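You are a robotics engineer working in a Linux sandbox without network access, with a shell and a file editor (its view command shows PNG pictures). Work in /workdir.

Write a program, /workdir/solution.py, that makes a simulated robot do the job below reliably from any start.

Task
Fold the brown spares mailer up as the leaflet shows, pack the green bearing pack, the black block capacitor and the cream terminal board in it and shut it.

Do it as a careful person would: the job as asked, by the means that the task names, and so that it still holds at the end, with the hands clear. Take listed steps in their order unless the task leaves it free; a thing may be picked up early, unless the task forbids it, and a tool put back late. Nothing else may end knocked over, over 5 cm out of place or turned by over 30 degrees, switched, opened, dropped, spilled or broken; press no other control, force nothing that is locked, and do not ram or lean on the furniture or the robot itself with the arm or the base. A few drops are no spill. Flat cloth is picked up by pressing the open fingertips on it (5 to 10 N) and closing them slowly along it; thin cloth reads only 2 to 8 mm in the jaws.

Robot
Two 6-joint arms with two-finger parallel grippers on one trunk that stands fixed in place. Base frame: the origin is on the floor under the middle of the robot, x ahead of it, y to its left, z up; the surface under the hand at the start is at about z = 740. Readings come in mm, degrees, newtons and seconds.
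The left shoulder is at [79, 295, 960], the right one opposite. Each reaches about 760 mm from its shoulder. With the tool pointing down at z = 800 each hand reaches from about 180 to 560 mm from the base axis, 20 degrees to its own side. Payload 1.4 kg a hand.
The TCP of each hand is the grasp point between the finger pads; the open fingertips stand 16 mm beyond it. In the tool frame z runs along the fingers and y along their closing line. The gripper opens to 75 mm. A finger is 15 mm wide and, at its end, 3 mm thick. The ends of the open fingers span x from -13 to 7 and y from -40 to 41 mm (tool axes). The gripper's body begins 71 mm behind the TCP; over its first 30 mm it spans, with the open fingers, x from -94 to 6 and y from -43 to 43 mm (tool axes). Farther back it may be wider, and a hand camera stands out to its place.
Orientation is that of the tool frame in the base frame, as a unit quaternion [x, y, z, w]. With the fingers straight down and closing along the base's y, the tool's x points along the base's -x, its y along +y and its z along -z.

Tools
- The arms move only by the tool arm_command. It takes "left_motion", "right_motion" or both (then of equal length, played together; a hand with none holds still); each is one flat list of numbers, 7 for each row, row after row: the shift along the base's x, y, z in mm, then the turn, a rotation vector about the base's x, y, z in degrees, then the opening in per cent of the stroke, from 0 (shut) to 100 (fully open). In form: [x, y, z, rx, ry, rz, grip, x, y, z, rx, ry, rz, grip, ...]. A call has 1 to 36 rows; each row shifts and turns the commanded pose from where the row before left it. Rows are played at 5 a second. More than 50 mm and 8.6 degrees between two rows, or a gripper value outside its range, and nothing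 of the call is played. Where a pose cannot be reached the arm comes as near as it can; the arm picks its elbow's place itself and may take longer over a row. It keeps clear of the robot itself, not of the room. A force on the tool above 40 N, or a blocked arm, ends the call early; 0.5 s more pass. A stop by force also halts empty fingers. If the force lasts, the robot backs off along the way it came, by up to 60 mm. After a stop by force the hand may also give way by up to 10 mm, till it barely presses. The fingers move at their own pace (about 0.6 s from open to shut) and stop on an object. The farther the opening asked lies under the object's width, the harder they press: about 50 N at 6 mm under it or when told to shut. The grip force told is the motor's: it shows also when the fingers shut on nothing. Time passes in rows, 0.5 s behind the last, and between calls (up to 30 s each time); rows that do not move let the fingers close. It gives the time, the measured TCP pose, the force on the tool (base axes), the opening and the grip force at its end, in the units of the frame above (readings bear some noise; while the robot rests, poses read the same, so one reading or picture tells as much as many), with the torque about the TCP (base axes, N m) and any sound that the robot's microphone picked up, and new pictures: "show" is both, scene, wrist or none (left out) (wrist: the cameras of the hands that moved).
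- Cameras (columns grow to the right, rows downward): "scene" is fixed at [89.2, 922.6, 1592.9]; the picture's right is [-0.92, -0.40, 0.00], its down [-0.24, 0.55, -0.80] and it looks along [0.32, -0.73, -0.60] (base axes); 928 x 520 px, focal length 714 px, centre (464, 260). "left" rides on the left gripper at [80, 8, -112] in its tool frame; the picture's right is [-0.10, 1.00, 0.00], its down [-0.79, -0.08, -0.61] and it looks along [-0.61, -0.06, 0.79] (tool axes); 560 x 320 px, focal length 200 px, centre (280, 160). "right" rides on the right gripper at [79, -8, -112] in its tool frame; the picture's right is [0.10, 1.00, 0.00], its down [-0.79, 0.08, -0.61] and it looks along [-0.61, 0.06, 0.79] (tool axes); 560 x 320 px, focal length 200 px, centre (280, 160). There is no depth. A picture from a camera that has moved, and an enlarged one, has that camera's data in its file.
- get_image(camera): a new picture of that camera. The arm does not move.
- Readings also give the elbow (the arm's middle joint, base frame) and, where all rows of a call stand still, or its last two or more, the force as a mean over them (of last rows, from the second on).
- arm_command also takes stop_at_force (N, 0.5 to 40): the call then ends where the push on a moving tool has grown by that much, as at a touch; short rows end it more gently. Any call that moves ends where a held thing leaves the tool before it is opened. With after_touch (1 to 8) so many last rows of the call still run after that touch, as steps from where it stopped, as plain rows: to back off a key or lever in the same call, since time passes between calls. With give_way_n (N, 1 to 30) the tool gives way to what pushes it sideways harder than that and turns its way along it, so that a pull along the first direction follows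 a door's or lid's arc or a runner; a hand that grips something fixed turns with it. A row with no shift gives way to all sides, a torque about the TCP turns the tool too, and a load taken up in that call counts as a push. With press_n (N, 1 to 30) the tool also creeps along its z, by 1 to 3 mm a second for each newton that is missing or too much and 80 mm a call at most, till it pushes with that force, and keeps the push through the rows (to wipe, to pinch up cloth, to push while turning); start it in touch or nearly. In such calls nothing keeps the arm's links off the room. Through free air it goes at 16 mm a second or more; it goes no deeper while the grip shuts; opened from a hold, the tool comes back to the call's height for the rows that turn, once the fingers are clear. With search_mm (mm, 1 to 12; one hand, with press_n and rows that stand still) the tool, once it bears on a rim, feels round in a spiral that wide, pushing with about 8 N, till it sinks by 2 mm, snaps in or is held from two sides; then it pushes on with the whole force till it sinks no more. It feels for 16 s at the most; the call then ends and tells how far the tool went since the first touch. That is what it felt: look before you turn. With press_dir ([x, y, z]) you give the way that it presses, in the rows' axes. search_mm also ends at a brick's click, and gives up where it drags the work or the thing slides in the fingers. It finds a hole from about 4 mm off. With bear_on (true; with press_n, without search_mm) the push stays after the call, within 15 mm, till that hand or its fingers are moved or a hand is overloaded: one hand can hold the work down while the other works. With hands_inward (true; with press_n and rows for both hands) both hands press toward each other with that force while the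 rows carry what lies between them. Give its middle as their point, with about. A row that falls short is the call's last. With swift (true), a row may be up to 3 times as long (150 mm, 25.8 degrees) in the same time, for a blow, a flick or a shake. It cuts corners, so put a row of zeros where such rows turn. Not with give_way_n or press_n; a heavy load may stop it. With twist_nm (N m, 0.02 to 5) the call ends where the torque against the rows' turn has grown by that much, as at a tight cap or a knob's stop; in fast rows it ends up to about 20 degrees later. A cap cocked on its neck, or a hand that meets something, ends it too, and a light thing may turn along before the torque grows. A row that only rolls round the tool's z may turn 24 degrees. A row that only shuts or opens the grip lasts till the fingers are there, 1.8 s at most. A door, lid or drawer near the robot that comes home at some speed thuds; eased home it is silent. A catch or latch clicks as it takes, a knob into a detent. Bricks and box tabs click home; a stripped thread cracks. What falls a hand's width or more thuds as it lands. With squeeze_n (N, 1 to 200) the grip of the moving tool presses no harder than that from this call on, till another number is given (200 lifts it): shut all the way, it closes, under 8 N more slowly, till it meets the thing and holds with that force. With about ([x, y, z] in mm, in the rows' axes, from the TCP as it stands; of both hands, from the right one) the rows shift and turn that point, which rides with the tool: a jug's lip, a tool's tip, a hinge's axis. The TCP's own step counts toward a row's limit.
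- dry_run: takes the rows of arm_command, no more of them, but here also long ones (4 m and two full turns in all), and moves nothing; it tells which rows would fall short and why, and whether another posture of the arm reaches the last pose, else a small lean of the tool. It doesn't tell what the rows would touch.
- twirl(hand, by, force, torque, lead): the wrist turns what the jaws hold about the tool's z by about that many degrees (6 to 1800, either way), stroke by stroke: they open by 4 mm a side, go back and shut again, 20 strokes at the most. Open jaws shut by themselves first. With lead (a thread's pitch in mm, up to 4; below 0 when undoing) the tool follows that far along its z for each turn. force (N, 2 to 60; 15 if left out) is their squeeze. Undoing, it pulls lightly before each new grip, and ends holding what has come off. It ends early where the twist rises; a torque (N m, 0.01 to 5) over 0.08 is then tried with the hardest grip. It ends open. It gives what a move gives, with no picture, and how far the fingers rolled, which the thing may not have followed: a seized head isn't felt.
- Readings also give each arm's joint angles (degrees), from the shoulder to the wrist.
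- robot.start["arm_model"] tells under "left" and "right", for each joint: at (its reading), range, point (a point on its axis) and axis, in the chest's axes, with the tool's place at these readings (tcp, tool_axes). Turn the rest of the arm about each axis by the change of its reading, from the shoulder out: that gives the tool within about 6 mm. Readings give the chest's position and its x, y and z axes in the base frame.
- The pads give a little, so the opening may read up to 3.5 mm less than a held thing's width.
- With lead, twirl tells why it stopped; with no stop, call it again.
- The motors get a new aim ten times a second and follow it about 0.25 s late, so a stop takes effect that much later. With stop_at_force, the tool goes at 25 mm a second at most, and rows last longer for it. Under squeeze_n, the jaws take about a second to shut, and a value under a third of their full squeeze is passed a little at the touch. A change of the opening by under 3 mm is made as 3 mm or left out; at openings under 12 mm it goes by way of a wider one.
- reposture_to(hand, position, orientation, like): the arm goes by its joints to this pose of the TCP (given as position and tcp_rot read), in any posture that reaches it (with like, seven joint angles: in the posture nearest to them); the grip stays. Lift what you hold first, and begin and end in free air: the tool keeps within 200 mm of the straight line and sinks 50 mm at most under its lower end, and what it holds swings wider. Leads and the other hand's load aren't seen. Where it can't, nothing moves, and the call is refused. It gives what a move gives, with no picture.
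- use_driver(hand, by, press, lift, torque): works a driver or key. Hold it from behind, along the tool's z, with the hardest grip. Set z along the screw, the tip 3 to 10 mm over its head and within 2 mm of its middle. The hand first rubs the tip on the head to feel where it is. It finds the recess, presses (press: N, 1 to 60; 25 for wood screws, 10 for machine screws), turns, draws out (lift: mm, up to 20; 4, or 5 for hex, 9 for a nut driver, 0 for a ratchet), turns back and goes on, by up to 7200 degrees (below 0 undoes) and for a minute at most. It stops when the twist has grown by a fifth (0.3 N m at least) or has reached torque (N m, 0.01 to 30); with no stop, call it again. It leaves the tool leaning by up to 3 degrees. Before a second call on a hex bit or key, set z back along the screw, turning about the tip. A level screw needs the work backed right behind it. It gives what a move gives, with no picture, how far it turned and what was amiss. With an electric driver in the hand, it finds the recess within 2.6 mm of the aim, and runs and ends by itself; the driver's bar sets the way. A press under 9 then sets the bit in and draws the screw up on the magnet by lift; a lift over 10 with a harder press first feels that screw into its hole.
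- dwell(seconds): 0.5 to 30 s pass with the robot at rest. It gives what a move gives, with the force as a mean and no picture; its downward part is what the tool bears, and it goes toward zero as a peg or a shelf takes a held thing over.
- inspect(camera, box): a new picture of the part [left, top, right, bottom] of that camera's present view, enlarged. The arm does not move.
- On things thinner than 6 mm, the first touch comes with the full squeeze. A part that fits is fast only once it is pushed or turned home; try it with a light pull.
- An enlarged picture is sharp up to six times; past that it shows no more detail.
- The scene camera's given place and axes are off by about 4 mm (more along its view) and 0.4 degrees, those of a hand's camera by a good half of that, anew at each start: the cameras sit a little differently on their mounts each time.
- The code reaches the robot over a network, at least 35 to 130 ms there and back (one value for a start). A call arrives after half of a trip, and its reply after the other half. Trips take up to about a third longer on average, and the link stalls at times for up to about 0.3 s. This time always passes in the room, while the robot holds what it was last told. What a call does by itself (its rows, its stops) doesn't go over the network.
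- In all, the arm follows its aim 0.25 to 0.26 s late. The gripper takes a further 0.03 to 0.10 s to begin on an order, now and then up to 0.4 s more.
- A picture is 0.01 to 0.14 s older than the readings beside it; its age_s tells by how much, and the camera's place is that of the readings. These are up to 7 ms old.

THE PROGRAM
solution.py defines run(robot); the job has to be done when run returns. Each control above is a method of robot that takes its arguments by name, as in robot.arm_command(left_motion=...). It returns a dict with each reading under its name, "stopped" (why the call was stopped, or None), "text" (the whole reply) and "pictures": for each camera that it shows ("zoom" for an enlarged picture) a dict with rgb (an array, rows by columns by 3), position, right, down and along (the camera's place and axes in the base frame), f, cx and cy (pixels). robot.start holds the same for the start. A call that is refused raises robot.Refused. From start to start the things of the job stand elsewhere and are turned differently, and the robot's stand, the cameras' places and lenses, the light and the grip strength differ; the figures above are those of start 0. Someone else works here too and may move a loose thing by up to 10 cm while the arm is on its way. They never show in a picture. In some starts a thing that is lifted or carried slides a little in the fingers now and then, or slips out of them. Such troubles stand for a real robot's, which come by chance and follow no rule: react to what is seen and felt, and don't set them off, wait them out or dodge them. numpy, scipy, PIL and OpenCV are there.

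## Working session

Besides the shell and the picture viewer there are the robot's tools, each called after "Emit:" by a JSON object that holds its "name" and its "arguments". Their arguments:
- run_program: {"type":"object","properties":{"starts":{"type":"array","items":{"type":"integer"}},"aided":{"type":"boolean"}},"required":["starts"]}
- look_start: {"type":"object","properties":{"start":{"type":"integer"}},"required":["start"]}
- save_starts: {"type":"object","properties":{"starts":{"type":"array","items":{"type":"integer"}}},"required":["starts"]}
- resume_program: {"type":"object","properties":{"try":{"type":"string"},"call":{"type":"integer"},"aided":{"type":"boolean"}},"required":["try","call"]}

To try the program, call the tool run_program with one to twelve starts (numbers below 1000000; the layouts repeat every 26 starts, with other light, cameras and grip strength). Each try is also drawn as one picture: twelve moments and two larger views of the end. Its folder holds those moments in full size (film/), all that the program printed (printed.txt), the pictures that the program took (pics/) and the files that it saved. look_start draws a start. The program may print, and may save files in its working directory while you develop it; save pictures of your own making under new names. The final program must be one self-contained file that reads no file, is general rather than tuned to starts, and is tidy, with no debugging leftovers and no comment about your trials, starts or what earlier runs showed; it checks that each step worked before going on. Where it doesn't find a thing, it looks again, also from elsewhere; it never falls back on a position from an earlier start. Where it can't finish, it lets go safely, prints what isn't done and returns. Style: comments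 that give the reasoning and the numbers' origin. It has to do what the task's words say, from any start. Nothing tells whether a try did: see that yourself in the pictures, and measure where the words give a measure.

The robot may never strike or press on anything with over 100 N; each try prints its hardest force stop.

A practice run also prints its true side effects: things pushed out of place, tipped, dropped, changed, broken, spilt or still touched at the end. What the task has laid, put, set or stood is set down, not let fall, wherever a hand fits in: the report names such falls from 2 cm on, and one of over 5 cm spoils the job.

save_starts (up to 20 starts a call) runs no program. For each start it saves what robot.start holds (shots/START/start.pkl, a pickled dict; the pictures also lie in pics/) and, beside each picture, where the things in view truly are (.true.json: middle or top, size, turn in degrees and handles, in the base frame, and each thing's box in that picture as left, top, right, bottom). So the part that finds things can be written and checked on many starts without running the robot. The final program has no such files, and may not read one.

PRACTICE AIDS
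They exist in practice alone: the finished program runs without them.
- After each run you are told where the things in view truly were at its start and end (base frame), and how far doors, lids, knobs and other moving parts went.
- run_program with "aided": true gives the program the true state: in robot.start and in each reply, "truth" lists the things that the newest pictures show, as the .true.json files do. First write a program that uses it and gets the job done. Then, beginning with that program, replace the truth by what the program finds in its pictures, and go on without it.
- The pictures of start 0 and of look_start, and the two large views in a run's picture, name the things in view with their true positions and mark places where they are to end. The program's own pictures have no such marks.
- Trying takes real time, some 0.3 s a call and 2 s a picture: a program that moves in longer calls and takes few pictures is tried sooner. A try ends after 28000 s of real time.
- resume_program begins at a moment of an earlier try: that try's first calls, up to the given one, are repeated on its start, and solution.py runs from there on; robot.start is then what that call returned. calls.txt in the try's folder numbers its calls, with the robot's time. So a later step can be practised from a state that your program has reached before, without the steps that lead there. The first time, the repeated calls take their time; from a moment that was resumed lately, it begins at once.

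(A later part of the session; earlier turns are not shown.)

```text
truly, at the end (base frame, mm): brown spares mailer middle [422.0, -6.0, 741.0], turned -88.0 degrees; brown spares mailer inside top [426.0, -6.0, 743.0], turned -88.0 degrees; cream terminal board middle [422.0, -51.0, 754.0], turned -178.0 degrees; brown spares mailer right wall top middle [425.0, -91.0, 800.0], turned to 79.2 degrees (shut 90.0, open 0.0); brown spares mailer left wall top middle [419.0, 79.0, 800.0], turned to 81.6 degrees (shut 90.0, open 0.0); brown spares mailer right front ear middle [393.0, -92.0, 770.0], turned to 89.5 degrees (shut 90.0, open 0.0); brown spares mailer left front ear middle [387.0, 78.0, 770.0], turned to 89.5 degrees (shut 90.0, open 0.0); brown spares mailer right outer wall middle [426.0, -95.0, 771.0], turned to 89.6 degrees (shut 90.0, open 0.0); brown spares mailer right lid wing middle [425.0, -82.0, 776.0], turned to 92.5 degrees (shut 90.0, open 0.0); brown spares mailer right inner wall middle [425.0, -87.0, 772.0], turned to 100.0 degrees (shut 90.0, open 0.0); brown spares mailer left outer wall middle [419.0, 82.0, 771.0], turned to 89.6 degrees (shut 90.0, open 0.0); brown spares mailer left lid wing middle [420.0, 69.0, 776.0], turned to 94.9 degrees (shut 90.0, open 0.0); brown spares mailer left inner wall middle [419.0, 75.0, 772.0], turned to 97.6 degrees (shut 90.0, open 0.0); brown spares mailer right back ear middle [456.0, -90.0, 769.0], turned to 89.5 degrees (shut 90.0, open 0.0); brown spares mailer left back ear middle [450.0, 80.0, 769.0], turned to 89.5 degrees (shut 90.0, open 0.0); brown spares mailer lid middle [423.0, -6.0, 797.0], turned to 91.1 degrees (shut 90.0, open 0.0)
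truly, parts that move: brown spares mailer left front ear turns from 90 (shut) to 0 (open) degrees: -0 at the start, -22.2 to 149.3 on the way, 89.5 at the end; brown spares mailer left inner wall turns from 90 (shut) to 0 (open) degrees: -0 at the start, -0.4 to 107 on the way, 97.6 at the end; brown spares mailer left back ear turns from 90 (shut) to 0 (open) degrees: -0 at the start, -2.4 to 148.5 on the way, 89.5 at the end; brown spares mailer left wall top turns from 90 (shut) to 0 (open) degrees: -0 at the start, -0 to 98.8 on the way, 81.6 at the end; brown spares mailer front wall turns from 90 (shut) to 0 (open) degrees: -0 at the start, -0.1 to 144.3 on the way, 89.1 at the end; brown spares mailer left outer wall turns from 90 (shut) to 0 (open) degrees: -0.1 at the start, -0.1 to 90.5 on the way, 89.6 at the end; brown spares mailer left lid wing turns from 90 (shut) to 0 (open) degrees: 0 at the start, 0 to 161 on the way, 94.9 at the end; brown spares mailer back wall turns from 90 (shut) to 0 (open) degrees: -0.1 at the start, -0.1 to 135.6 on the way, 91.3 at the end

start 132: the program ran to its end; ended at 898 s after 439 calls; force stops 2, the hardest at 40 N; side effects: none; picture: runs/078_start132/film.png
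truly, at the start (base frame, mm): brown spares mailer middle [450.0, -120.0, 742.0], turned -14.0 degrees; green bearing pack middle [427.0, 248.0, 749.0], turned -97.0 degrees; brown spares mailer inside top [451.0, -116.0, 743.0], turned -14.0 degrees; black block capacitor middle [525.0, 331.0, 750.0], turned -167.0 degrees; cream terminal board middle [408.0, -276.0, 751.0], turned -122.0 degrees; brown spares mailer left front ear middle [323.0, -174.0, 742.0], turned to -0.0 degrees (shut 90.0, open 0.0); brown spares mailer left lid wing middle [397.0, 70.0, 742.0], turned to -0.0 degrees (shut 90.0, open 0.0); brown spares mailer front wall middle [430.0, -202.0, 742.0], turned to -0.0 degrees (shut 90.0, open 0.0); brown spares mailer left outer wall middle [337.0, -91.0, 742.0], turned to -0.0 degrees (shut 90.0, open 0.0); brown spares mailer left wall top middle [305.0, -83.0, 742.0], turned to -0.0 degrees (shut 90.0, open 0.0); brown spares mailer left back ear middle [365.0, -11.0, 742.0], turned to -0.0 degrees (shut 90.0, open 0.0); brown spares mailer left inner wall middle [274.0, -75.0, 742.0], turned to -0.0 degrees (shut 90.0, open 0.0); brown spares mailer lid middle [492.0, 45.0, 742.0], turned to -0.0 degrees (shut 90.0, open 0.0); brown spares mailer tuck flap middle [512.0, 122.0, 742.0], turned to 0.0 degrees (shut 90.0, open 0.0); brown spares mailer right front ear middle [536.0, -228.0, 742.0], turned to -0.0 degrees (shut 90.0, open 0.0); brown spares mailer back wall middle [471.0, -37.0, 742.0], turned to -0.1 degrees (shut 90.0, open 0.0)
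truly, at the end (base frame, mm): brown spares mailer middle [408.0, -3.0, 741.0], turned -91.0 degrees; brown spares mailer inside top [412.0, -3.0, 743.0], turned -91.0 degrees; black block capacitor middle [407.0, -8.0, 753.0], turned 179.0 degrees; brown spares mailer right wall top middle [406.0, -89.0, 800.0], turned to 81.5 degrees (shut 90.0, open 0.0); brown spares mailer left wall top middle [410.0, 82.0, 800.0], turned to 81.2 degrees (shut 90.0, open 0.0); brown spares mailer right front ear middle [374.0, -88.0, 770.0], turned to 89.5 degrees (shut 90.0, open 0.0); brown spares mailer left front ear middle [378.0, 83.0, 770.0], turned to 89.5 degrees (shut 90.0, open 0.0); brown spares mailer right outer wall middle [406.0, -92.0, 771.0], turned to 89.6 degrees (shut 90.0, open 0.0); brown spares mailer right lid wing middle [406.0, -79.0, 776.0], turned to 95.0 degrees (shut 90.0, open 0.0); brown spares mailer right inner wall middle [406.0, -85.0, 772.0], turned to 97.7 degrees (shut 90.0, open 0.0); brown spares mailer left outer wall middle [410.0, 85.0, 771.0], turned to 89.6 degrees (shut 90.0, open 0.0); brown spares mailer left lid wing middle [410.0, 72.0, 776.0], turned to 94.0 degrees (shut 90.0, open 0.0); brown spares mailer left inner wall middle [410.0, 78.0, 772.0], turned to 98.0 degrees (shut 90.0, open 0.0); brown spares mailer right back ear middle [437.0, -89.0, 769.0], turned to 89.5 degrees (shut 90.0, open 0.0); brown spares mailer left back ear middle [441.0, 81.0, 769.0], turned to 89.5 degrees (shut 90.0, open 0.0); brown spares mailer lid middle [408.0, -3.0, 797.0], turned to 91.1 degrees (shut 90.0, open 0.0)
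truly, parts that move: brown spares mailer left front ear turns from 90 (shut) to 0 (open) degrees: -0 at the start, -26.3 to 154.8 on the way, 89.5 at the end; brown spares mailer left lid wing turns from 90 (shut) to 0 (open) degrees: -0 at the start, -0 to 159 on the way, 94 at the end; brown spares mailer front wall turns from 90 (shut) to 0 (open) degrees: -0 at the start, -0 to 145.8 on the way, 89.1 at the end; brown spares mailer left outer wall turns from 90 (shut) to 0 (open) degrees: -0 at the start, -0.2 to 90.4 on the way, 89.6 at the end; brown spares mailer left wall top turns from 90 (shut) to 0 (open) degrees: -0 at the start, -0.2 to 98.3 on the way, 81.2 at the end; brown spares mailer left back ear turns from 90 (shut) to 0 (open) degrees: -0 at the start, -3.1 to 148.4 on the way, 89.5 at the end; brown spares mailer left inner wall turns from 90 (shut) to 0 (open) degrees: -0 at the start, -0.3 to 100.6 on the way, 98 at the end; brown spares mailer lid turns from 90 (shut) to 0 (open) degrees: -0 at the start, -45.8 to 91.1 on the way, 91.1 at the end

start 133: the program ran to its end; ended at 955 s after 459 calls; force stops 0; side effects: none; picture: runs/078_start133/film.png
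truly, at the start (base frame, mm): brown spares mailer middle [348.0, -19.0, 742.0], turned 146.0 degrees; green bearing pack middle [305.0, 221.0, 749.0], turned 139.0 degrees; brown spares mailer inside top [346.0, -22.0, 743.0], turned 146.0 degrees; black block capacitor middle [423.0, 243.0, 750.0], turned -169.0 degrees; cream terminal board middle [347.0, -373.0, 751.0], turned -84.0 degrees; brown spares mailer back wall middle [300.0, -90.0, 742.0], turned to -0.1 degrees (shut 90.0, open 0.0); brown spares mailer right front ear middle [303.0, 112.0, 742.0], turned to -0.0 degrees (shut 90.0, open 0.0); brown spares mailer lid middle [254.0, -160.0, 742.0], turned to -0.0 degrees (shut 90.0, open 0.0); brown spares mailer left back ear middle [393.0, -150.0, 742.0], turned to -0.0 degrees (shut 90.0, open 0.0); brown spares mailer left lid wing middle [335.0, -215.0, 742.0], turned to -0.0 degrees (shut 90.0, open 0.0); brown spares mailer right outer wall middle [250.0, 46.0, 742.0], turned to -0.0 degrees (shut 90.0, open 0.0); brown spares mailer right wall top middle [223.0, 64.0, 742.0], turned to -0.0 degrees (shut 90.0, open 0.0); brown spares mailer front wall middle [395.0, 52.0, 742.0], turned to -0.0 degrees (shut 90.0, open 0.0); brown spares mailer right back ear middle [210.0, -28.0, 742.0], turned to -0.0 degrees (shut 90.0, open 0.0); brown spares mailer right inner wall middle [197.0, 82.0, 742.0], turned to -0.0 degrees (shut 90.0, open 0.0); brown spares mailer right lid wing middle [172.0, -106.0, 742.0], turned to -0.0 degrees (shut 90.0, open 0.0)
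truly, at the end (base frame, mm): brown spares mailer middle [411.0, 5.0, 741.0], turned -90.0 degrees; green bearing pack middle [409.0, 46.0, 752.0], turned 90.0 degrees; brown spares mailer inside top [415.0, 5.0, 743.0], turned -90.0 degrees; black block capacitor middle [408.0, 0.0, 753.0], turned 1.0 degrees; brown spares mailer left wall top middle [411.0, 90.0, 800.0], turned to 81.3 degrees (shut 90.0, open 0.0); brown spares mailer right wall top middle [411.0, -80.0, 800.0], turned to 82.1 degrees (shut 90.0, open 0.0); brown spares mailer left front ear middle [379.0, 90.0, 770.0], turned to 89.5 degrees (shut 90.0, open 0.0); brown spares mailer right front ear middle [379.0, -80.0, 770.0], turned to 89.5 degrees (shut 90.0, open 0.0); brown spares mailer left outer wall middle [411.0, 94.0, 771.0], turned to 89.6 degrees (shut 90.0, open 0.0); brown spares mailer left lid wing middle [411.0, 80.0, 776.0], turned to 94.6 degrees (shut 90.0, open 0.0); brown spares mailer left inner wall middle [411.0, 86.0, 772.0], turned to 97.9 degrees (shut 90.0, open 0.0); brown spares mailer right outer wall middle [411.0, -84.0, 771.0], turned to 89.6 degrees (shut 90.0, open 0.0); brown spares mailer right lid wing middle [411.0, -71.0, 776.0], turned to 93.5 degrees (shut 90.0, open 0.0); brown spares mailer right inner wall middle [411.0, -76.0, 772.0], turned to 97.1 degrees (shut 90.0, open 0.0); brown spares mailer left back ear middle [442.0, 90.0, 769.0], turned to 89.5 degrees (shut 90.0, open 0.0); brown spares mailer right back ear middle [442.0, -80.0, 769.0], turned to 89.5 degrees (shut 90.0, open 0.0)
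truly, parts that move: brown spares mailer back wall turns from 90 (shut) to 0 (open) degrees: -0.1 at the start, -0.1 to 143 on the way, 91.3 at the end; brown spares mailer right front ear turns from 90 (shut) to 0 (open) degrees: -0 at the start, -19.1 to 152.4 on the way, 89.5 at the end; brown spares mailer lid turns from 90 (shut) to 0 (open) degrees: -0 at the start, -46.9 to 91.1 on the way, 91.1 at the end; brown spares mailer left back ear turns from 90 (shut) to 0 (open) degrees: -0 at the start, -18.7 to 145.6 on the way, 89.5 at the end; brown spares mailer left lid wing turns from 90 (shut) to 0 (open) degrees: -0 at the start, -0 to 160 on the way, 94.6 at the end; brown spares mailer right outer wall turns from 90 (shut) to 0 (open) degrees: -0 at the start, -0.1 to 90.6 on the way, 89.6 at the end; brown spares mailer right wall top turns from 90 (shut) to 0 (open) degrees: -0 at the start, -0 to 97.8 on the way, 82.1 at the end; brown spares mailer front wall turns from 90 (shut) to 0 (open) degrees: -0 at the start, -0 to 143.2 on the way, 89.1 at the end

start 135: the program ran to its end; ended at 741 s after 363 calls; force stops 0; side effects: none; picture: runs/078_start135/film.png
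truly, at the start (base frame, mm): brown spares mailer middle [412.0, 86.0, 742.0], turned -84.0 degrees; green bearing pack middle [565.0, 330.0, 749.0], turned -128.0 degrees; brown spares mailer inside top [416.0, 87.0, 743.0], turned -84.0 degrees; black block capacitor middle [476.0, 472.0, 750.0], turned -70.0 degrees; cream terminal board middle [504.0, -232.0, 751.0], turned 81.0 degrees; brown spares mailer right front ear middle [340.0, -32.0, 742.0], turned to -0.0 degrees (shut 90.0, open 0.0); brown spares mailer left inner wall middle [393.0, 267.0, 742.0], turned to -0.0 degrees (shut 90.0, open 0.0); brown spares mailer left wall top middle [396.0, 235.0, 742.0], turned to -0.0 degrees (shut 90.0, open 0.0); brown spares mailer front wall middle [327.0, 78.0, 742.0], turned to -0.0 degrees (shut 90.0, open 0.0); brown spares mailer left outer wall middle [400.0, 203.0, 742.0], turned to -0.0 degrees (shut 90.0, open 0.0); brown spares mailer left front ear middle [317.0, 187.0, 742.0], turned to -0.0 degrees (shut 90.0, open 0.0); brown spares mailer right outer wall middle [424.0, -30.0, 742.0], turned to -0.0 degrees (shut 90.0, open 0.0); brown spares mailer right wall top middle [428.0, -63.0, 742.0], turned to -0.0 degrees (shut 90.0, open 0.0); brown spares mailer right inner wall middle [431.0, -94.0, 742.0], turned to -0.0 degrees (shut 90.0, open 0.0); brown spares mailer left back ear middle [484.0, 204.0, 742.0], turned to -0.0 degrees (shut 90.0, open 0.0); brown spares mailer right back ear middle [507.0, -14.0, 742.0], turned to -0.0 degrees (shut 90.0, open 0.0)
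truly, at the end (base frame, mm): brown spares mailer middle [403.0, 10.0, 741.0], turned -87.0 degrees; green bearing pack middle [401.0, 5.0, 752.0], turned -178.0 degrees; brown spares mailer inside top [407.0, 10.0, 743.0], turned -87.0 degrees; cream terminal board middle [405.0, -38.0, 754.0], turned -178.0 degrees; brown spares mailer left wall top middle [398.0, 95.0, 800.0], turned to 80.9 degrees (shut 90.0, open 0.0); brown spares mailer right wall top middle [408.0, -75.0, 800.0], turned to 81.7 degrees (shut 90.0, open 0.0); brown spares mailer left front ear middle [366.0, 93.0, 770.0], turned to 89.5 degrees (shut 90.0, open 0.0); brown spares mailer left outer wall middle [398.0, 98.0, 771.0], turned to 89.6 degrees (shut 90.0, open 0.0); brown spares mailer right front ear middle [376.0, -77.0, 770.0], turned to 89.5 degrees (shut 90.0, open 0.0); brown spares mailer left lid wing middle [399.0, 86.0, 776.0], turned to 92.1 degrees (shut 90.0, open 0.0); brown spares mailer left inner wall middle [398.0, 91.0, 772.0], turned to 98.3 degrees (shut 90.0, open 0.0); brown spares mailer right outer wall middle [408.0, -79.0, 771.0], turned to 89.6 degrees (shut 90.0, open 0.0); brown spares mailer right lid wing middle [408.0, -67.0, 776.0], turned to 91.5 degrees (shut 90.0, open 0.0); brown spares mailer right inner wall middle [408.0, -72.0, 772.0], turned to 97.5 degrees (shut 90.0, open 0.0); brown spares mailer left back ear middle [429.0, 96.0, 769.0], turned to 89.5 degrees (shut 90.0, open 0.0); brown spares mailer right back ear middle [439.0, -74.0, 769.0], turned to 89.5 degrees (shut 90.0, open 0.0)
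truly, parts that move: brown spares mailer right front ear turns from 90 (shut) to 0 (open) degrees: -0 at the start, -27.9 to 147.7 on the way, 89.5 at the end; brown spares mailer left inner wall turns from 90 (shut) to 0 (open) degrees: -0 at the start, -0.2 to 101.4 on the way, 98.3 at the end; brown spares mailer left wall top turns from 90 (shut) to 0 (open) degrees: -0 at the start, -0 to 98.8 on the way, 80.9 at the end; brown spares mailer front wall turns from 90 (shut) to 0 (open) degrees: -0 at the start, -0 to 146.8 on the way, 89.2 at the end; brown spares mailer left outer wall turns from 90 (shut) to 0 (open) degrees: -0 at the start, -0.1 to 90.4 on the way, 89.6 at the end; brown spares mailer left front ear turns from 90 (shut) to 0 (open) degrees: -0 at the start, -27.9 to 151.4 on the way, 89.5 at the end; brown spares mailer right outer wall turns from 90 (shut) to 0 (open) degrees: -0 at the start, -0.1 to 90.4 on the way, 89.6 at the end; brown spares mailer right wall top turns from 90 (shut) to 0 (open) degrees: -0 at the start, -0.2 to 98.4 on the way, 81.7 at the end

start 137: the program ran to its end; ended at 963 s after 449 calls; force stops 0; side effects: none; picture: runs/078_start137/film.png
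truly, at the start (base frame, mm): brown spares mailer middle [446.0, 5.0, 742.0], turned -40.0 degrees; green bearing pack middle [331.0, 467.0, 749.0], turned -127.0 degrees; brown spares mailer inside top [449.0, 8.0, 743.0], turned -40.0 degrees; black block capacitor middle [511.0, 346.0, 750.0], turned -160.0 degrees; cream terminal board middle [403.0, -174.0, 751.0], turned 160.0 degrees; brown spares mailer left front ear middle [308.0, 11.0, 742.0], turned to -0.0 degrees (shut 90.0, open 0.0); brown spares mailer front wall middle [391.0, -60.0, 742.0], turned to -0.0 degrees (shut 90.0, open 0.0); brown spares mailer left outer wall middle [357.0, 80.0, 742.0], turned to -0.0 degrees (shut 90.0, open 0.0); brown spares mailer left wall top middle [332.0, 101.0, 742.0], turned to -0.0 degrees (shut 90.0, open 0.0); brown spares mailer left inner wall middle [308.0, 122.0, 742.0], turned to -0.0 degrees (shut 90.0, open 0.0); brown spares mailer right front ear middle [476.0, -131.0, 742.0], turned to -0.0 degrees (shut 90.0, open 0.0); brown spares mailer left back ear middle [417.0, 140.0, 742.0], turned to -0.0 degrees (shut 90.0, open 0.0); brown spares mailer left lid wing middle [482.0, 198.0, 742.0], turned to -0.0 degrees (shut 90.0, open 0.0); brown spares mailer right outer wall middle [536.0, -71.0, 742.0], turned to -0.0 degrees (shut 90.0, open 0.0); brown spares mailer back wall middle [502.0, 70.0, 742.0], turned to -0.1 degrees (shut 90.0, open 0.0); brown spares mailer right wall top middle [561.0, -92.0, 742.0], turned to -0.0 degrees (shut 90.0, open 0.0)
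truly, at the end (base frame, mm): brown spares mailer middle [433.0, -20.0, 741.0], turned -93.0 degrees; brown spares mailer inside top [437.0, -21.0, 743.0], turned -93.0 degrees; black block capacitor middle [433.0, -25.0, 753.0], turned 177.0 degrees; brown spares mailer right wall top middle [429.0, -105.0, 800.0], turned to 81.7 degrees (shut 90.0, open 0.0); brown spares mailer right outer wall middle [428.0, -109.0, 771.0], turned to 89.6 degrees (shut 90.0, open 0.0); brown spares mailer right lid wing middle [429.0, -96.0, 776.0], turned to 94.2 degrees (shut 90.0, open 0.0); brown spares mailer right inner wall middle [429.0, -102.0, 772.0], turned to 97.5 degrees (shut 90.0, open 0.0); brown spares mailer left wall top middle [438.0, 65.0, 800.0], turned to 80.1 degrees (shut 90.0, open 0.0); curved phase paper middle [402.0, -410.0, 770.0], turned 0.0 degrees; brown spares mailer lid middle [434.0, -20.0, 797.0], turned to 91.1 degrees (shut 90.0, open 0.0); brown spares mailer left outer wall middle [438.0, 68.0, 771.0], turned to 89.6 degrees (shut 90.0, open 0.0); brown spares mailer front wall middle [376.0, -17.0, 770.0], turned to 89.1 degrees (shut 90.0, open 0.0); brown spares mailer tuck flap middle [379.0, -17.0, 769.0], turned to 88.5 degrees (shut 90.0, open 0.0); brown spares mailer left lid wing middle [438.0, 55.0, 776.0], turned to 93.9 degrees (shut 90.0, open 0.0); brown spares mailer left inner wall middle [438.0, 61.0, 772.0], turned to 99.1 degrees (shut 90.0, open 0.0); curved phase paper middle [442.0, -410.0, 770.0], turned 0.0 degrees
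truly, parts that move: brown spares mailer left front ear turns from 90 (shut) to 0 (open) degrees: -0 at the start, -13.8 to 156 on the way, 89.5 at the end; brown spares mailer front wall turns from 90 (shut) to 0 (open) degrees: -0 at the start, -0 to 141.5 on the way, 89.1 at the end; brown spares mailer left outer wall turns from 90 (shut) to 0 (open) degrees: -0 at the start, -0.1 to 90.4 on the way, 89.6 at the end; brown spares mailer left wall top turns from 90 (shut) to 0 (open) degrees: -0 at the start, -0 to 92.9 on the way, 80.1 at the end; brown spares mailer left inner wall turns from 90 (shut) to 0 (open) degrees: -0 at the start, -0.3 to 103.2 on the way, 99.1 at the end; brown spares mailer right front ear turns from 90 (shut) to 0 (open) degrees: -0 at the start, -13.8 to 150.4 on the way, 89.5 at the end; brown spares mailer left back ear turns from 90 (shut) to 0 (open) degrees: -0 at the start, -5.4 to 145.6 on the way, 89.5 at the end; brown spares mailer left lid wing turns from 90 (shut) to 0 (open) degrees: -0 at the start, -0 to 158.8 on the way, 93.9 at the end

start 139: the program ran to its end; ended at 947 s after 462 calls; force stops 0; side effects: none; picture: runs/078_start139/film.png
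truly, at the start (base frame, mm): brown spares mailer middle [405.0, 148.0, 742.0], turned -166.0 degrees; green bearing pack middle [332.0, 437.0, 749.0], turned 170.0 degrees; brown spares mailer inside top [405.0, 144.0, 743.0], turned -166.0 degrees; black block capacitor middle [499.0, 367.0, 750.0], turned -144.0 degrees; cream terminal board middle [266.0, -216.0, 751.0], turned -49.0 degrees; brown spares mailer right back ear middle [319.0, 40.0, 742.0], turned to -0.0 degrees (shut 90.0, open 0.0); brown spares mailer right lid wing middle [351.0, -41.0, 742.0], turned to -0.0 degrees (shut 90.0, open 0.0); brown spares mailer right inner wall middle [228.0, 104.0, 742.0], turned to -0.0 degrees (shut 90.0, open 0.0); brown spares mailer right wall top middle [259.0, 111.0, 742.0], turned to -0.0 degrees (shut 90.0, open 0.0); brown spares mailer right outer wall middle [291.0, 119.0, 742.0], turned to -0.0 degrees (shut 90.0, open 0.0); brown spares mailer back wall middle [425.0, 65.0, 742.0], turned to -0.1 degrees (shut 90.0, open 0.0); brown spares mailer lid middle [446.0, -16.0, 742.0], turned to -0.0 degrees (shut 90.0, open 0.0); brown spares mailer right front ear middle [277.0, 203.0, 742.0], turned to -0.0 degrees (shut 90.0, open 0.0); brown spares mailer front wall middle [384.0, 231.0, 742.0], turned to -0.0 degrees (shut 90.0, open 0.0); brown spares mailer tuck flap middle [466.0, -94.0, 742.0], turned to 0.0 degrees (shut 90.0, open 0.0); brown spares mailer left front ear middle [490.0, 256.0, 742.0], turned to -0.0 degrees (shut 90.0, open 0.0)
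truly, at the end (base frame, mm): brown spares mailer middle [411.0, -11.0, 741.0], turned -94.0 degrees; brown spares mailer inside top [415.0, -12.0, 743.0], turned -94.0 degrees; cream terminal board middle [403.0, -57.0, 754.0], turned -5.0 degrees; brown spares mailer right wall top middle [405.0, -96.0, 800.0], turned to 80.9 degrees (shut 90.0, open 0.0); brown spares mailer right front ear middle [373.0, -94.0, 770.0], turned to 89.5 degrees (shut 90.0, open 0.0); brown spares mailer left wall top middle [418.0, 74.0, 800.0], turned to 80.5 degrees (shut 90.0, open 0.0); brown spares mailer right outer wall middle [404.0, -100.0, 771.0], turned to 89.6 degrees (shut 90.0, open 0.0); brown spares mailer right lid wing middle [406.0, -87.0, 776.0], turned to 93.9 degrees (shut 90.0, open 0.0); brown spares mailer right inner wall middle [405.0, -93.0, 772.0], turned to 98.3 degrees (shut 90.0, open 0.0); brown spares mailer left front ear middle [386.0, 76.0, 770.0], turned to 89.5 degrees (shut 90.0, open 0.0); brown spares mailer right back ear middle [436.0, -99.0, 769.0], turned to 89.5 degrees (shut 90.0, open 0.0); brown spares mailer left outer wall middle [418.0, 77.0, 771.0], turned to 89.6 degrees (shut 90.0, open 0.0); brown spares mailer left lid wing middle [417.0, 64.0, 776.0], turned to 93.1 degrees (shut 90.0, open 0.0); brown spares mailer left inner wall middle [417.0, 70.0, 772.0], turned to 98.7 degrees (shut 90.0, open 0.0); brown spares mailer lid middle [412.0, -11.0, 797.0], turned to 91.3 degrees (shut 90.0, open 0.0); brown spares mailer front wall middle [354.0, -7.0, 770.0], turned to 89.2 degrees (shut 90.0, open 0.0)
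truly, parts that move: brown spares mailer right back ear turns from 90 (shut) to 0 (open) degrees: -0 at the start, -5.2 to 149.4 on the way, 89.5 at the end; brown spares mailer right lid wing turns from 90 (shut) to 0 (open) degrees: -0 at the start, -0.7 to 159.1 on the way, 93.9 at the end; brown spares mailer right inner wall turns from 90 (shut) to 0 (open) degrees: -0 at the start, -0.3 to 111.3 on the way, 98.3 at the end; brown spares mailer right wall top turns from 90 (shut) to 0 (open) degrees: -0 at the start, -0 to 98.8 on the way, 80.9 at the end; brown spares mailer right outer wall turns from 90 (shut) to 0 (open) degrees: -0 at the start, -0.1 to 90.4 on the way, 89.6 at the end; brown spares mailer back wall turns from 90 (shut) to 0 (open) degrees: -0.1 at the start, -0.1 to 137.3 on the way, 91.3 at the end; brown spares mailer lid turns from 90 (shut) to 0 (open) degrees: -0 at the start, -44.9 to 91.3 on the way, 91.3 at the end; brown spares mailer right front ear turns from 90 (shut) to 0 (open) degrees: -0 at the start, -25.4 to 151.2 on the way, 89.5 at the end

start 141: the program ran to its end; ended at 838 s after 381 calls; force stops 0; side effects: none; picture: runs/078_start141/film.png
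truly, at the start (base frame, mm): brown spares mailer middle [435.0, 146.0, 741.0], turned -99.0 degrees; green bearing pack middle [474.0, 382.0, 749.0], turned 94.0 degrees; brown spares mailer inside top [439.0, 145.0, 743.0], turned -99.0 degrees; black block capacitor middle [624.0, 224.0, 753.0], turned 132.0 degrees; cream terminal board middle [526.0, -251.0, 751.0], turned -37.0 degrees; brown spares mailer left front ear middle [369.0, 267.0, 742.0], turned to 0.0 degrees (shut 90.0, open 0.0); brown spares mailer left outer wall middle [454.0, 262.0, 742.0], turned to 0.0 degrees (shut 90.0, open 0.0); brown spares mailer front wall middle [351.0, 159.0, 742.0], turned to -0.0 degrees (shut 90.0, open 0.0); brown spares mailer right front ear middle [335.0, 51.0, 742.0], turned to -0.0 degrees (shut 90.0, open 0.0); brown spares mailer left wall top middle [459.0, 294.0, 742.0], turned to -0.0 degrees (shut 90.0, open 0.0); brown spares mailer left inner wall middle [464.0, 325.0, 742.0], turned to -0.0 degrees (shut 90.0, open 0.0); brown spares mailer right inner wall middle [407.0, -34.0, 741.0], turned to 0.0 degrees (shut 90.0, open 0.0); brown spares mailer right wall top middle [412.0, -2.0, 741.0], turned to -0.0 degrees (shut 90.0, open 0.0); brown spares mailer right outer wall middle [417.0, 30.0, 741.0], turned to -0.0 degrees (shut 90.0, open 0.0); brown spares mailer left back ear middle [536.0, 241.0, 742.0], turned to 0.0 degrees (shut 90.0, open 0.0); brown spares mailer back wall middle [520.0, 132.0, 741.0], turned to -0.0 degrees (shut 90.0, open 0.0)
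truly, at the end (base frame, mm): brown spares mailer middle [433.0, -3.0, 741.0], turned -88.0 degrees; brown spares mailer inside top [437.0, -3.0, 743.0], turned -88.0 degrees; cream terminal board middle [433.0, -50.0, 754.0], turned -177.0 degrees; brown spares mailer right wall top middle [436.0, -88.0, 800.0], turned to 82.5 degrees (shut 90.0, open 0.0); brown spares mailer left wall top middle [431.0, 82.0, 800.0], turned to 81.0 degrees (shut 90.0, open 0.0); brown spares mailer right front ear middle [404.0, -89.0, 770.0], turned to 89.5 degrees (shut 90.0, open 0.0); brown spares mailer left front ear middle [399.0, 81.0, 770.0], turned to 89.5 degrees (shut 90.0, open 0.0); brown spares mailer right outer wall middle [436.0, -92.0, 771.0], turned to 89.6 degrees (shut 90.0, open 0.0); brown spares mailer left outer wall middle [431.0, 85.0, 771.0], turned to 89.6 degrees (shut 90.0, open 0.0); brown spares mailer right lid wing middle [436.0, -79.0, 776.0], turned to 93.8 degrees (shut 90.0, open 0.0); brown spares mailer right inner wall middle [436.0, -85.0, 772.0], turned to 96.7 degrees (shut 90.0, open 0.0); brown spares mailer left lid wing middle [431.0, 72.0, 776.0], turned to 94.0 degrees (shut 90.0, open 0.0); brown spares mailer left inner wall middle [431.0, 78.0, 772.0], turned to 98.2 degrees (shut 90.0, open 0.0); brown spares mailer left back ear middle [462.0, 83.0, 769.0], turned to 89.5 degrees (shut 90.0, open 0.0); brown spares mailer right back ear middle [467.0, -87.0, 769.0], turned to 89.5 degrees (shut 90.0, open 0.0); brown spares mailer lid middle [434.0, -3.0, 797.0], turned to 91.1 degrees (shut 90.0, open 0.0)
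truly, parts that move: brown spares mailer left front ear turns from 90 (shut) to 0 (open) degrees: 0 at the start, -26.2 to 151.7 on the way, 89.5 at the end; brown spares mailer left outer wall turns from 90 (shut) to 0 (open) degrees: 0 at the start, -0.1 to 90.6 on the way, 89.6 at the end; brown spares mailer front wall turns from 90 (shut) to 0 (open) degrees: -0 at the start, -0 to 145.8 on the way, 89.1 at the end; brown spares mailer right front ear turns from 90 (shut) to 0 (open) degrees: -0 at the start, -26.2 to 149.5 on the way, 89.5 at the end; brown spares mailer left wall top turns from 90 (shut) to 0 (open) degrees: -0 at the start, -0 to 98.7 on the way, 81 at the end; brown spares mailer left inner wall turns from 90 (shut) to 0 (open) degrees: -0 at the start, -0.4 to 107.9 on the way, 98.2 at the end; brown spares mailer right inner wall turns from 90 (shut) to 0 (open) degrees: 0 at the start, -0.4 to 101.9 on the way, 96.7 at the end; brown spares mailer right wall top turns from 90 (shut) to 0 (open) degrees: -0 at the start, -0 to 99.1 on the way, 82.5 at the end

start 143: the program ran to its end; ended at 840 s after 386 calls; force stops 0; side effects: none; picture: runs/078_start143/film.png
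truly, at the start (base frame, mm): brown spares mailer middle [408.0, 33.0, 742.0], turned -70.0 degrees; green bearing pack middle [488.0, 294.0, 749.0], turned -94.0 degrees; brown spares mailer inside top [411.0, 34.0, 743.0], turned -70.0 degrees; black block capacitor middle [391.0, 344.0, 750.0], turned -33.0 degrees; cream terminal board middle [475.0, -297.0, 751.0], turned 77.0 degrees; brown spares mailer front wall middle [328.0, 3.0, 742.0], turned to -0.0 degrees (shut 90.0, open 0.0); brown spares mailer right front ear middle [367.0, -100.0, 742.0], turned to -0.0 degrees (shut 90.0, open 0.0); brown spares mailer left inner wall middle [344.0, 203.0, 742.0], turned to -0.0 degrees (shut 90.0, open 0.0); brown spares mailer left wall top middle [355.0, 173.0, 742.0], turned to -0.0 degrees (shut 90.0, open 0.0); brown spares mailer left front ear middle [291.0, 106.0, 742.0], turned to -0.0 degrees (shut 90.0, open 0.0); brown spares mailer left outer wall middle [367.0, 143.0, 742.0], turned to -0.0 degrees (shut 90.0, open 0.0); brown spares mailer right outer wall middle [449.0, -77.0, 742.0], turned to -0.0 degrees (shut 90.0, open 0.0); brown spares mailer left back ear middle [448.0, 165.0, 742.0], turned to -0.0 degrees (shut 90.0, open 0.0); brown spares mailer right wall top middle [460.0, -108.0, 742.0], turned to -0.0 degrees (shut 90.0, open 0.0); brown spares mailer right inner wall middle [471.0, -138.0, 742.0], turned to -0.0 degrees (shut 90.0, open 0.0); brown spares mailer left lid wing middle [533.0, 184.0, 742.0], turned to -0.0 degrees (shut 90.0, open 0.0)
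truly, at the end (base frame, mm): brown spares mailer middle [401.0, -23.0, 741.0], turned -87.0 degrees; green bearing pack middle [402.0, -25.0, 752.0], turned -178.0 degrees; brown spares mailer inside top [405.0, -23.0, 743.0], turned -87.0 degrees; cream terminal board middle [405.0, -69.0, 754.0], turned -180.0 degrees; brown spares mailer right wall top middle [405.0, -108.0, 800.0], turned to 82.4 degrees (shut 90.0, open 0.0); brown spares mailer right front ear middle [373.0, -110.0, 770.0], turned to 89.5 degrees (shut 90.0, open 0.0); brown spares mailer left wall top middle [397.0, 62.0, 800.0], turned to 80.2 degrees (shut 90.0, open 0.0); brown spares mailer right lid wing middle [405.0, -98.0, 776.0], turned to 94.5 degrees (shut 90.0, open 0.0); brown spares mailer right outer wall middle [406.0, -112.0, 771.0], turned to 89.6 degrees (shut 90.0, open 0.0); brown spares mailer right inner wall middle [405.0, -104.0, 772.0], turned to 96.9 degrees (shut 90.0, open 0.0); brown spares mailer left front ear middle [365.0, 60.0, 770.0], turned to 89.5 degrees (shut 90.0, open 0.0); brown spares mailer left outer wall middle [396.0, 65.0, 771.0], turned to 89.6 degrees (shut 90.0, open 0.0); brown spares mailer right back ear middle [436.0, -107.0, 769.0], turned to 89.5 degrees (shut 90.0, open 0.0); brown spares mailer left inner wall middle [397.0, 58.0, 772.0], turned to 99.0 degrees (shut 90.0, open 0.0); brown spares mailer left lid wing middle [397.0, 52.0, 776.0], turned to 94.4 degrees (shut 90.0, open 0.0); brown spares mailer lid middle [401.0, -23.0, 797.0], turned to 91.1 degrees (shut 90.0, open 0.0)
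truly, parts that move: brown spares mailer front wall turns from 90 (shut) to 0 (open) degrees: -0 at the start, -0 to 144 on the way, 89.1 at the end; brown spares mailer right front ear turns from 90 (shut) to 0 (open) degrees: -0 at the start, -21.2 to 150.5 on the way, 89.5 at the end; brown spares mailer left inner wall turns from 90 (shut) to 0 (open) degrees: -0 at the start, -0.4 to 111.5 on the way, 99 at the end; brown spares mailer left wall top turns from 90 (shut) to 0 (open) degrees: -0 at the start, -0 to 97.8 on the way, 80.2 at the end; brown spares mailer left front ear turns from 90 (shut) to 0 (open) degrees: -0 at the start, -21.2 to 150.9 on the way, 89.5 at the end; brown spares mailer left outer wall turns from 90 (shut) to 0 (open) degrees: -0 at the start, -0.1 to 90.5 on the way, 89.6 at the end; brown spares mailer right outer wall turns from 90 (shut) to 0 (open) degrees: -0 at the start, -0.1 to 90.6 on the way, 89.6 at the end; brown spares mailer left back ear turns from 90 (shut) to 0 (open) degrees: -0 at the start, -1.3 to 148.8 on the way, 89.5 at the end

start 146: the program ran to its end; ended at 903 s after 429 calls; force stops 0; side effects: none; picture: runs/078_start146/film.png
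truly, at the start (base frame, mm): brown spares mailer middle [380.0, 100.0, 742.0], turned -111.0 degrees; green bearing pack middle [540.0, 225.0, 749.0], turned -122.0 degrees; brown spares mailer inside top [384.0, 99.0, 743.0], turned -111.0 degrees; black block capacitor middle [589.0, 393.0, 750.0], turned 100.0 degrees; cream terminal board middle [489.0, -236.0, 751.0], turned 22.0 degrees; brown spares mailer right inner wall middle [314.0, -69.0, 742.0], turned to -0.0 degrees (shut 90.0, open 0.0); brown spares mailer right wall top middle [325.0, -39.0, 742.0], turned to -0.0 degrees (shut 90.0, open 0.0); brown spares mailer right front ear middle [262.0, 29.0, 742.0], turned to -0.0 degrees (shut 90.0, open 0.0); brown spares mailer right outer wall middle [337.0, -9.0, 742.0], turned to -0.0 degrees (shut 90.0, open 0.0); brown spares mailer right back ear middle [418.0, -33.0, 742.0], turned to -0.0 degrees (shut 90.0, open 0.0); brown spares mailer left front ear middle [342.0, 233.0, 742.0], turned to -0.0 degrees (shut 90.0, open 0.0); brown spares mailer front wall middle [301.0, 131.0, 742.0], turned to -0.0 degrees (shut 90.0, open 0.0); brown spares mailer left outer wall middle [423.0, 210.0, 742.0], turned to -0.0 degrees (shut 90.0, open 0.0); brown spares mailer left wall top middle [435.0, 240.0, 742.0], turned to -0.0 degrees (shut 90.0, open 0.0); brown spares mailer left inner wall middle [446.0, 269.0, 742.0], turned to -0.0 degrees (shut 90.0, open 0.0); brown spares mailer back wall middle [460.0, 69.0, 742.0], turned to -0.1 degrees (shut 90.0, open 0.0)
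truly, at the end (base frame, mm): brown spares mailer middle [412.0, -17.0, 741.0], turned -89.0 degrees; brown spares mailer inside top [416.0, -17.0, 743.0], turned -89.0 degrees; cream terminal board middle [411.0, -63.0, 754.0], turned -180.0 degrees; brown spares mailer right wall top middle [414.0, -102.0, 800.0], turned to 81.2 degrees (shut 90.0, open 0.0); brown spares mailer left wall top middle [410.0, 68.0, 800.0], turned to 81.7 degrees (shut 90.0, open 0.0); brown spares mailer right front ear middle [382.0, -103.0, 770.0], turned to 89.5 degrees (shut 90.0, open 0.0); brown spares mailer right lid wing middle [414.0, -93.0, 776.0], turned to 92.2 degrees (shut 90.0, open 0.0); brown spares mailer right outer wall middle [414.0, -106.0, 771.0], turned to 89.6 degrees (shut 90.0, open 0.0); brown spares mailer right inner wall middle [414.0, -98.0, 772.0], turned to 98.0 degrees (shut 90.0, open 0.0); brown spares mailer left front ear middle [378.0, 67.0, 770.0], turned to 89.5 degrees (shut 90.0, open 0.0); brown spares mailer left outer wall middle [410.0, 71.0, 771.0], turned to 89.6 degrees (shut 90.0, open 0.0); brown spares mailer left lid wing middle [410.0, 58.0, 776.0], turned to 94.2 degrees (shut 90.0, open 0.0); brown spares mailer left inner wall middle [410.0, 64.0, 772.0], turned to 97.6 degrees (shut 90.0, open 0.0); brown spares mailer right back ear middle [445.0, -101.0, 769.0], turned to 89.5 degrees (shut 90.0, open 0.0); brown spares mailer lid middle [412.0, -17.0, 797.0], turned to 91.1 degrees (shut 90.0, open 0.0); brown spares mailer left back ear middle [441.0, 69.0, 769.0], turned to 89.5 degrees (shut 90.0, open 0.0)
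truly, parts that move: brown spares mailer right inner wall turns from 90 (shut) to 0 (open) degrees: -0 at the start, -0.4 to 107.4 on the way, 98 at the end; brown spares mailer right wall top turns from 90 (shut) to 0 (open) degrees: -0 at the start, -0 to 98.7 on the way, 81.2 at the end; brown spares mailer right front ear turns from 90 (shut) to 0 (open) degrees: -0 at the start, -28.4 to 149.3 on the way, 89.5 at the end; brown spares mailer right outer wall turns from 90 (shut) to 0 (open) degrees: -0 at the start, -0.1 to 90.5 on the way, 89.6 at the end; brown spares mailer right back ear turns from 90 (shut) to 0 (open) degrees: -0 at the start, -3.7 to 149.4 on the way, 89.5 at the end; brown spares mailer left front ear turns from 90 (shut) to 0 (open) degrees: -0 at the start, -28.4 to 155.2 on the way, 89.5 at the end; brown spares mailer front wall turns from 90 (shut) to 0 (open) degrees: -0 at the start, -0 to 147.1 on the way, 89.1 at the end; brown spares mailer left outer wall turns from 90 (shut) to 0 (open) degrees: -0 at the start, -0.2 to 90.5 on the way, 89.6 at the end

start 149: the program ran to its end; ended at 838 s after 395 calls; force stops 1, the hardest at 40 N; side effects: none; picture: runs/078_start149/film.png
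truly, at the start (base frame, mm): brown spares mailer middle [408.0, 32.0, 742.0], turned -153.0 degrees; green bearing pack middle [306.0, 299.0, 749.0], turned -29.0 degrees; brown spares mailer inside top [410.0, 29.0, 743.0], turned -153.0 degrees; black block capacitor middle [524.0, 265.0, 750.0], turned 73.0 degrees; cream terminal board middle [317.0, -369.0, 751.0], turned -3.0 degrees; brown spares mailer right wall top middle [275.0, -37.0, 742.0], turned to -0.0 degrees (shut 90.0, open 0.0); brown spares mailer right inner wall middle [247.0, -52.0, 742.0], turned to -0.0 degrees (shut 90.0, open 0.0); brown spares mailer right outer wall middle [304.0, -22.0, 742.0], turned to -0.0 degrees (shut 90.0, open 0.0); brown spares mailer right back ear middle [349.0, -93.0, 742.0], turned to -0.0 degrees (shut 90.0, open 0.0); brown spares mailer right front ear middle [272.0, 56.0, 742.0], turned to -0.0 degrees (shut 90.0, open 0.0); brown spares mailer right lid wing middle [399.0, -164.0, 742.0], turned to -0.0 degrees (shut 90.0, open 0.0); brown spares mailer back wall middle [448.0, -44.0, 742.0], turned to -0.1 degrees (shut 90.0, open 0.0); brown spares mailer front wall middle [369.0, 108.0, 742.0], turned to -0.0 degrees (shut 90.0, open 0.0); brown spares mailer lid middle [486.0, -118.0, 742.0], turned to -0.0 degrees (shut 90.0, open 0.0); brown spares mailer left front ear middle [467.0, 157.0, 742.0], turned to -0.0 degrees (shut 90.0, open 0.0); brown spares mailer left outer wall middle [513.0, 86.0, 742.0], turned to -0.0 degrees (shut 90.0, open 0.0)
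truly, at the end (base frame, mm): brown spares mailer middle [403.0, 3.0, 741.0], turned -95.0 degrees; brown spares mailer inside top [407.0, 3.0, 743.0], turned -95.0 degrees; cream terminal board middle [394.0, -43.0, 754.0], turned 173.0 degrees; brown spares mailer right wall top middle [396.0, -82.0, 800.0], turned to 78.6 degrees (shut 90.0, open 0.0); brown spares mailer left wall top middle [410.0, 88.0, 800.0], turned to 80.4 degrees (shut 90.0, open 0.0); brown spares mailer right front ear middle [364.0, -79.0, 770.0], turned to 89.5 degrees (shut 90.0, open 0.0); brown spares mailer left front ear middle [378.0, 91.0, 770.0], turned to 89.5 degrees (shut 90.0, open 0.0); brown spares mailer right outer wall middle [396.0, -85.0, 771.0], turned to 89.6 degrees (shut 90.0, open 0.0); brown spares mailer right inner wall middle [397.0, -78.0, 772.0], turned to 100.6 degrees (shut 90.0, open 0.0); brown spares mailer right lid wing middle [398.0, -72.0, 776.0], turned to 94.8 degrees (shut 90.0, open 0.0); brown spares mailer left outer wall middle [410.0, 91.0, 771.0], turned to 89.6 degrees (shut 90.0, open 0.0); brown spares mailer left lid wing middle [410.0, 78.0, 776.0], turned to 95.7 degrees (shut 90.0, open 0.0); brown spares mailer left inner wall middle [410.0, 84.0, 772.0], turned to 98.8 degrees (shut 90.0, open 0.0); brown spares mailer right back ear middle [427.0, -84.0, 769.0], turned to 89.5 degrees (shut 90.0, open 0.0); brown spares mailer left back ear middle [441.0, 86.0, 769.0], turned to 89.5 degrees (shut 90.0, open 0.0); brown spares mailer lid middle [404.0, 3.0, 797.0], turned to 91.3 degrees (shut 90.0, open 0.0)
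truly, parts that move: brown spares mailer right wall top turns from 90 (shut) to 0 (open) degrees: -0 at the start, -0 to 90 on the way, 78.6 at the end; brown spares mailer right inner wall turns from 90 (shut) to 0 (open) degrees: -0 at the start, -0.4 to 109.3 on the way, 100.6 at the end; brown spares mailer right outer wall turns from 90 (shut) to 0 (open) degrees: -0 at the start, -0.1 to 90.4 on the way, 89.6 at the end; brown spares mailer right back ear turns from 90 (shut) to 0 (open) degrees: -0 at the start, -3.7 to 147 on the way, 89.5 at the end; brown spares mailer right front ear turns from 90 (shut) to 0 (open) degrees: -0 at the start, -32.3 to 152.9 on the way, 89.5 at the end; brown spares mailer right lid wing turns from 90 (shut) to 0 (open) degrees: -0 at the start, -0 to 160.6 on the way, 94.8 at the end; brown spares mailer back wall turns from 90 (shut) to 0 (open) degrees: -0.1 at the start, -0.1 to 136.5 on the way, 91.3 at the end; brown spares mailer front wall turns from 90 (shut) to 0 (open) degrees: -0 at the start, -0 to 147.9 on the way, 89.1 at the end
```

```bash
cd /workdir; for d in runs/078_start*; do echo "$d: $(cat $d/printed.txt | head -3)"; done; ls runs/078_start124 runs/078_start124/film; ls runs/078_start124/pics | tail -8; tail -5 runs/078_start124/calls.txt | cut -c1-250
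```

```text
runs/078_start124: 
runs/078_start127: 
runs/078_start129: 
runs/078_start132: 
runs/078_start133: 
runs/078_start135: 
runs/078_start137: 
runs/078_start139: 
runs/078_start141: 
runs/078_start143: 
runs/078_start146: 
runs/078_start149: 
runs/078_start124:
calls.txt
film
film.png
pics
printed.txt
solution.py

runs/078_start124/film:
00_0s.png
01_42s.png
02_96s.png
03_134s.png
04_188s.png
05_215s.png
06_300s.png
07_365s.png
08_515s.png
09_720s.png
10_800s.png
11_932s.png
465_zoom.json
465_zoom.png
494_zoom.json
494_zoom.png
495_zoom.json
495_zoom.png
496_zoom.json
496_zoom.png
446 930.5 s reposture_to
447 931.3 s reposture_to
448 931.4 s inspect
449 931.7 s inspect
450 931.8 s inspect
```

View /workdir/runs/078_start124/film.png

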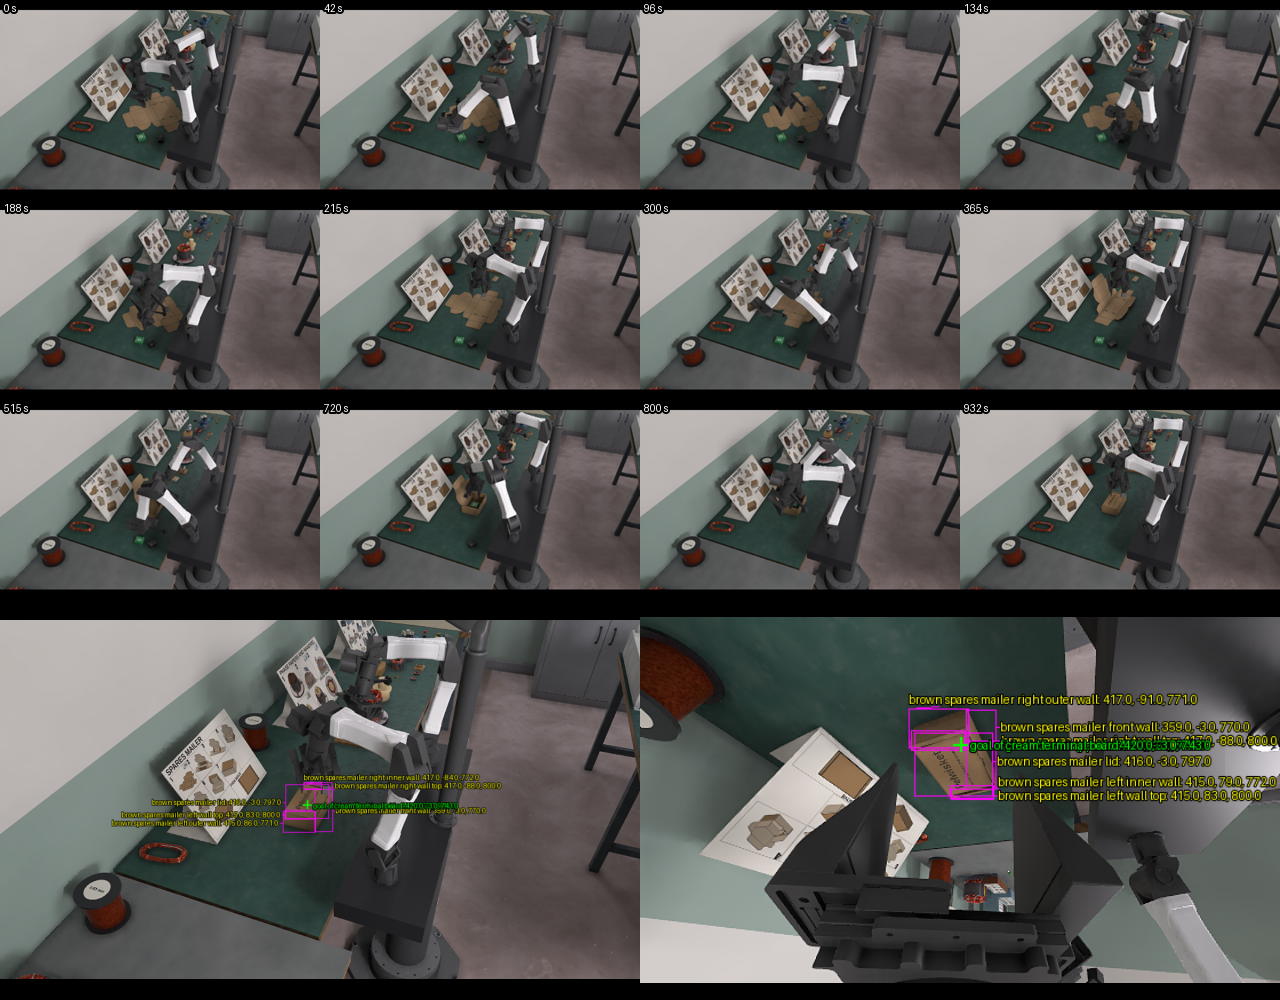

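```bash
cd /workdir && sed -n '/^def pack/,/^def [a-z_]*(.*lid/p' solution.py | head -150; tail -60 solution.py
```

```text
                arm.to(p + lead, axes, gap, push, speed=50)
                self.play()
                miss = f.way(*(f.axes.T @ (p - arm.pose()[0]) * [0, 1, 1]))
                lead[:] = np.clip(lead + 0.7 * miss, -18, 18)
                if np.linalg.norm(miss) < 2:
                    break
            return np.linalg.norm(miss)

        if lid0 > 68:       # the tuck is in already
            self.press(arm, on_back(lid0), pose(on_back(lid0), 0)[1], 8)
            arm.to(on_back(91), push=-12 * Z, speed=30)
        else:
            if lid0 > 10:   # then the push on the tuck is level enough to slide the box
                self.back_up(self.other(arm))
                self.meet()
            arm.swing(*pose(on_tuck(lid0, tuck0, 32), 22)).to(*pose(on_tuck(lid0, tuck0, 10), 22))
            self.settle(arm, 2)
            if -10 < lid0 < 10:     # creasing the tuck has drawn it back, which leaves 12 degrees of slack
                follow(*pose(on_tuck(lid0, tuck0), 22), np.zeros(3), 1)
                lid0, tuck0 = lid0 + 12, tuck0 + 4
            # Unless the lid is bent some 24 degrees by the time the tuck is square, the push is not
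            # within the fingertip's friction. The cage closes early, while its push is still mostly
            # downward and doesn't slide the box.
            caged = max(38, min(lid0 + 44, 50), lid0 + 8)
            tucks = np.maximum.accumulate([tuck0, tuck0 + 14, 82, 90, 95, 104, 113])
            for part, tuck in zip((0, 0.1, 0.24, 0.44, 0.72, 0.9, 1), tucks):
                lid = np.interp(part, [0, 0.44, 1], [lid0, lid0 + min(24, 0.6 * (caged - lid0)), caged])
                pitch = np.interp(part, [0, 0.72, 1], [22, 15, caged - 33.5])
                follow(*pose(on_tuck(lid, tuck), pitch), balance(lid, tuck), 1 if part < 1 else 3)
            for lid in np.linspace(caged, 67, 5)[1:]:
                miss = follow(*pose(on_tuck(lid, 113), lid - 33.5), f.way(0, 1.5, -3), 2 if lid < 67 else 3)
            if miss > 13:
                raise Stopped("the lid does not come down")
            for lid, pitch, gap in ((72, 22, 46), (77, 11, 58), (83, 3, 72), (91, 0, 72)):
                p, axes, gap = pose(on_back(lid) - gap * f.ray(pitch - 90), pitch, gap)
                arm.to(p + lead / 2, axes, gap, np.r_[-5 * Z, np.cross(gap / 2 * f.ray(pitch - 90), -5 * Z)], 40)
            arm.to(push=-9 * Z)
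        self.dwell(8)
        p, axes = arm.pose()
        rear = p + axes[:, 1] * np.sign(axes[:, 1] @ f.way(0, 1, 0)) * arm.opening / 2 - lowest(axes) * Z
        if (rear - on_back(91))[2] > 1.5:      # a tuck that stands on the wall keeps it 5 mm higher
            raise Stopped("the lid is not home")
        arm.to(p).to(by=60 * Z, speed=60)
        if self.other(arm).push.any():
            self.other(arm).to().to(by=f.way(-40, 20, 40)).to(by=90 * Z)


def run(robot):
    job = Job(robot)
    steps = [("set the blank out", job.set_out), ("raise the front and back walls", job.walls),
             ("fold the ears in and roll the side walls", job.sides), ("pack the parts", job.fill),
             ("fold the wings and the tuck", job.flaps), ("shut the lid", job.shut)]
    try:
        while steps:
            steps[0][1]()
            del steps[0]
    except (Stuck, robot.Refused) as trouble:
        with suppress(Stuck, robot.Refused):
            job.retreat()
        print(f"Stopped: {trouble}. Not done: " + "; ".join(name for name, _ in steps) + ".")
```

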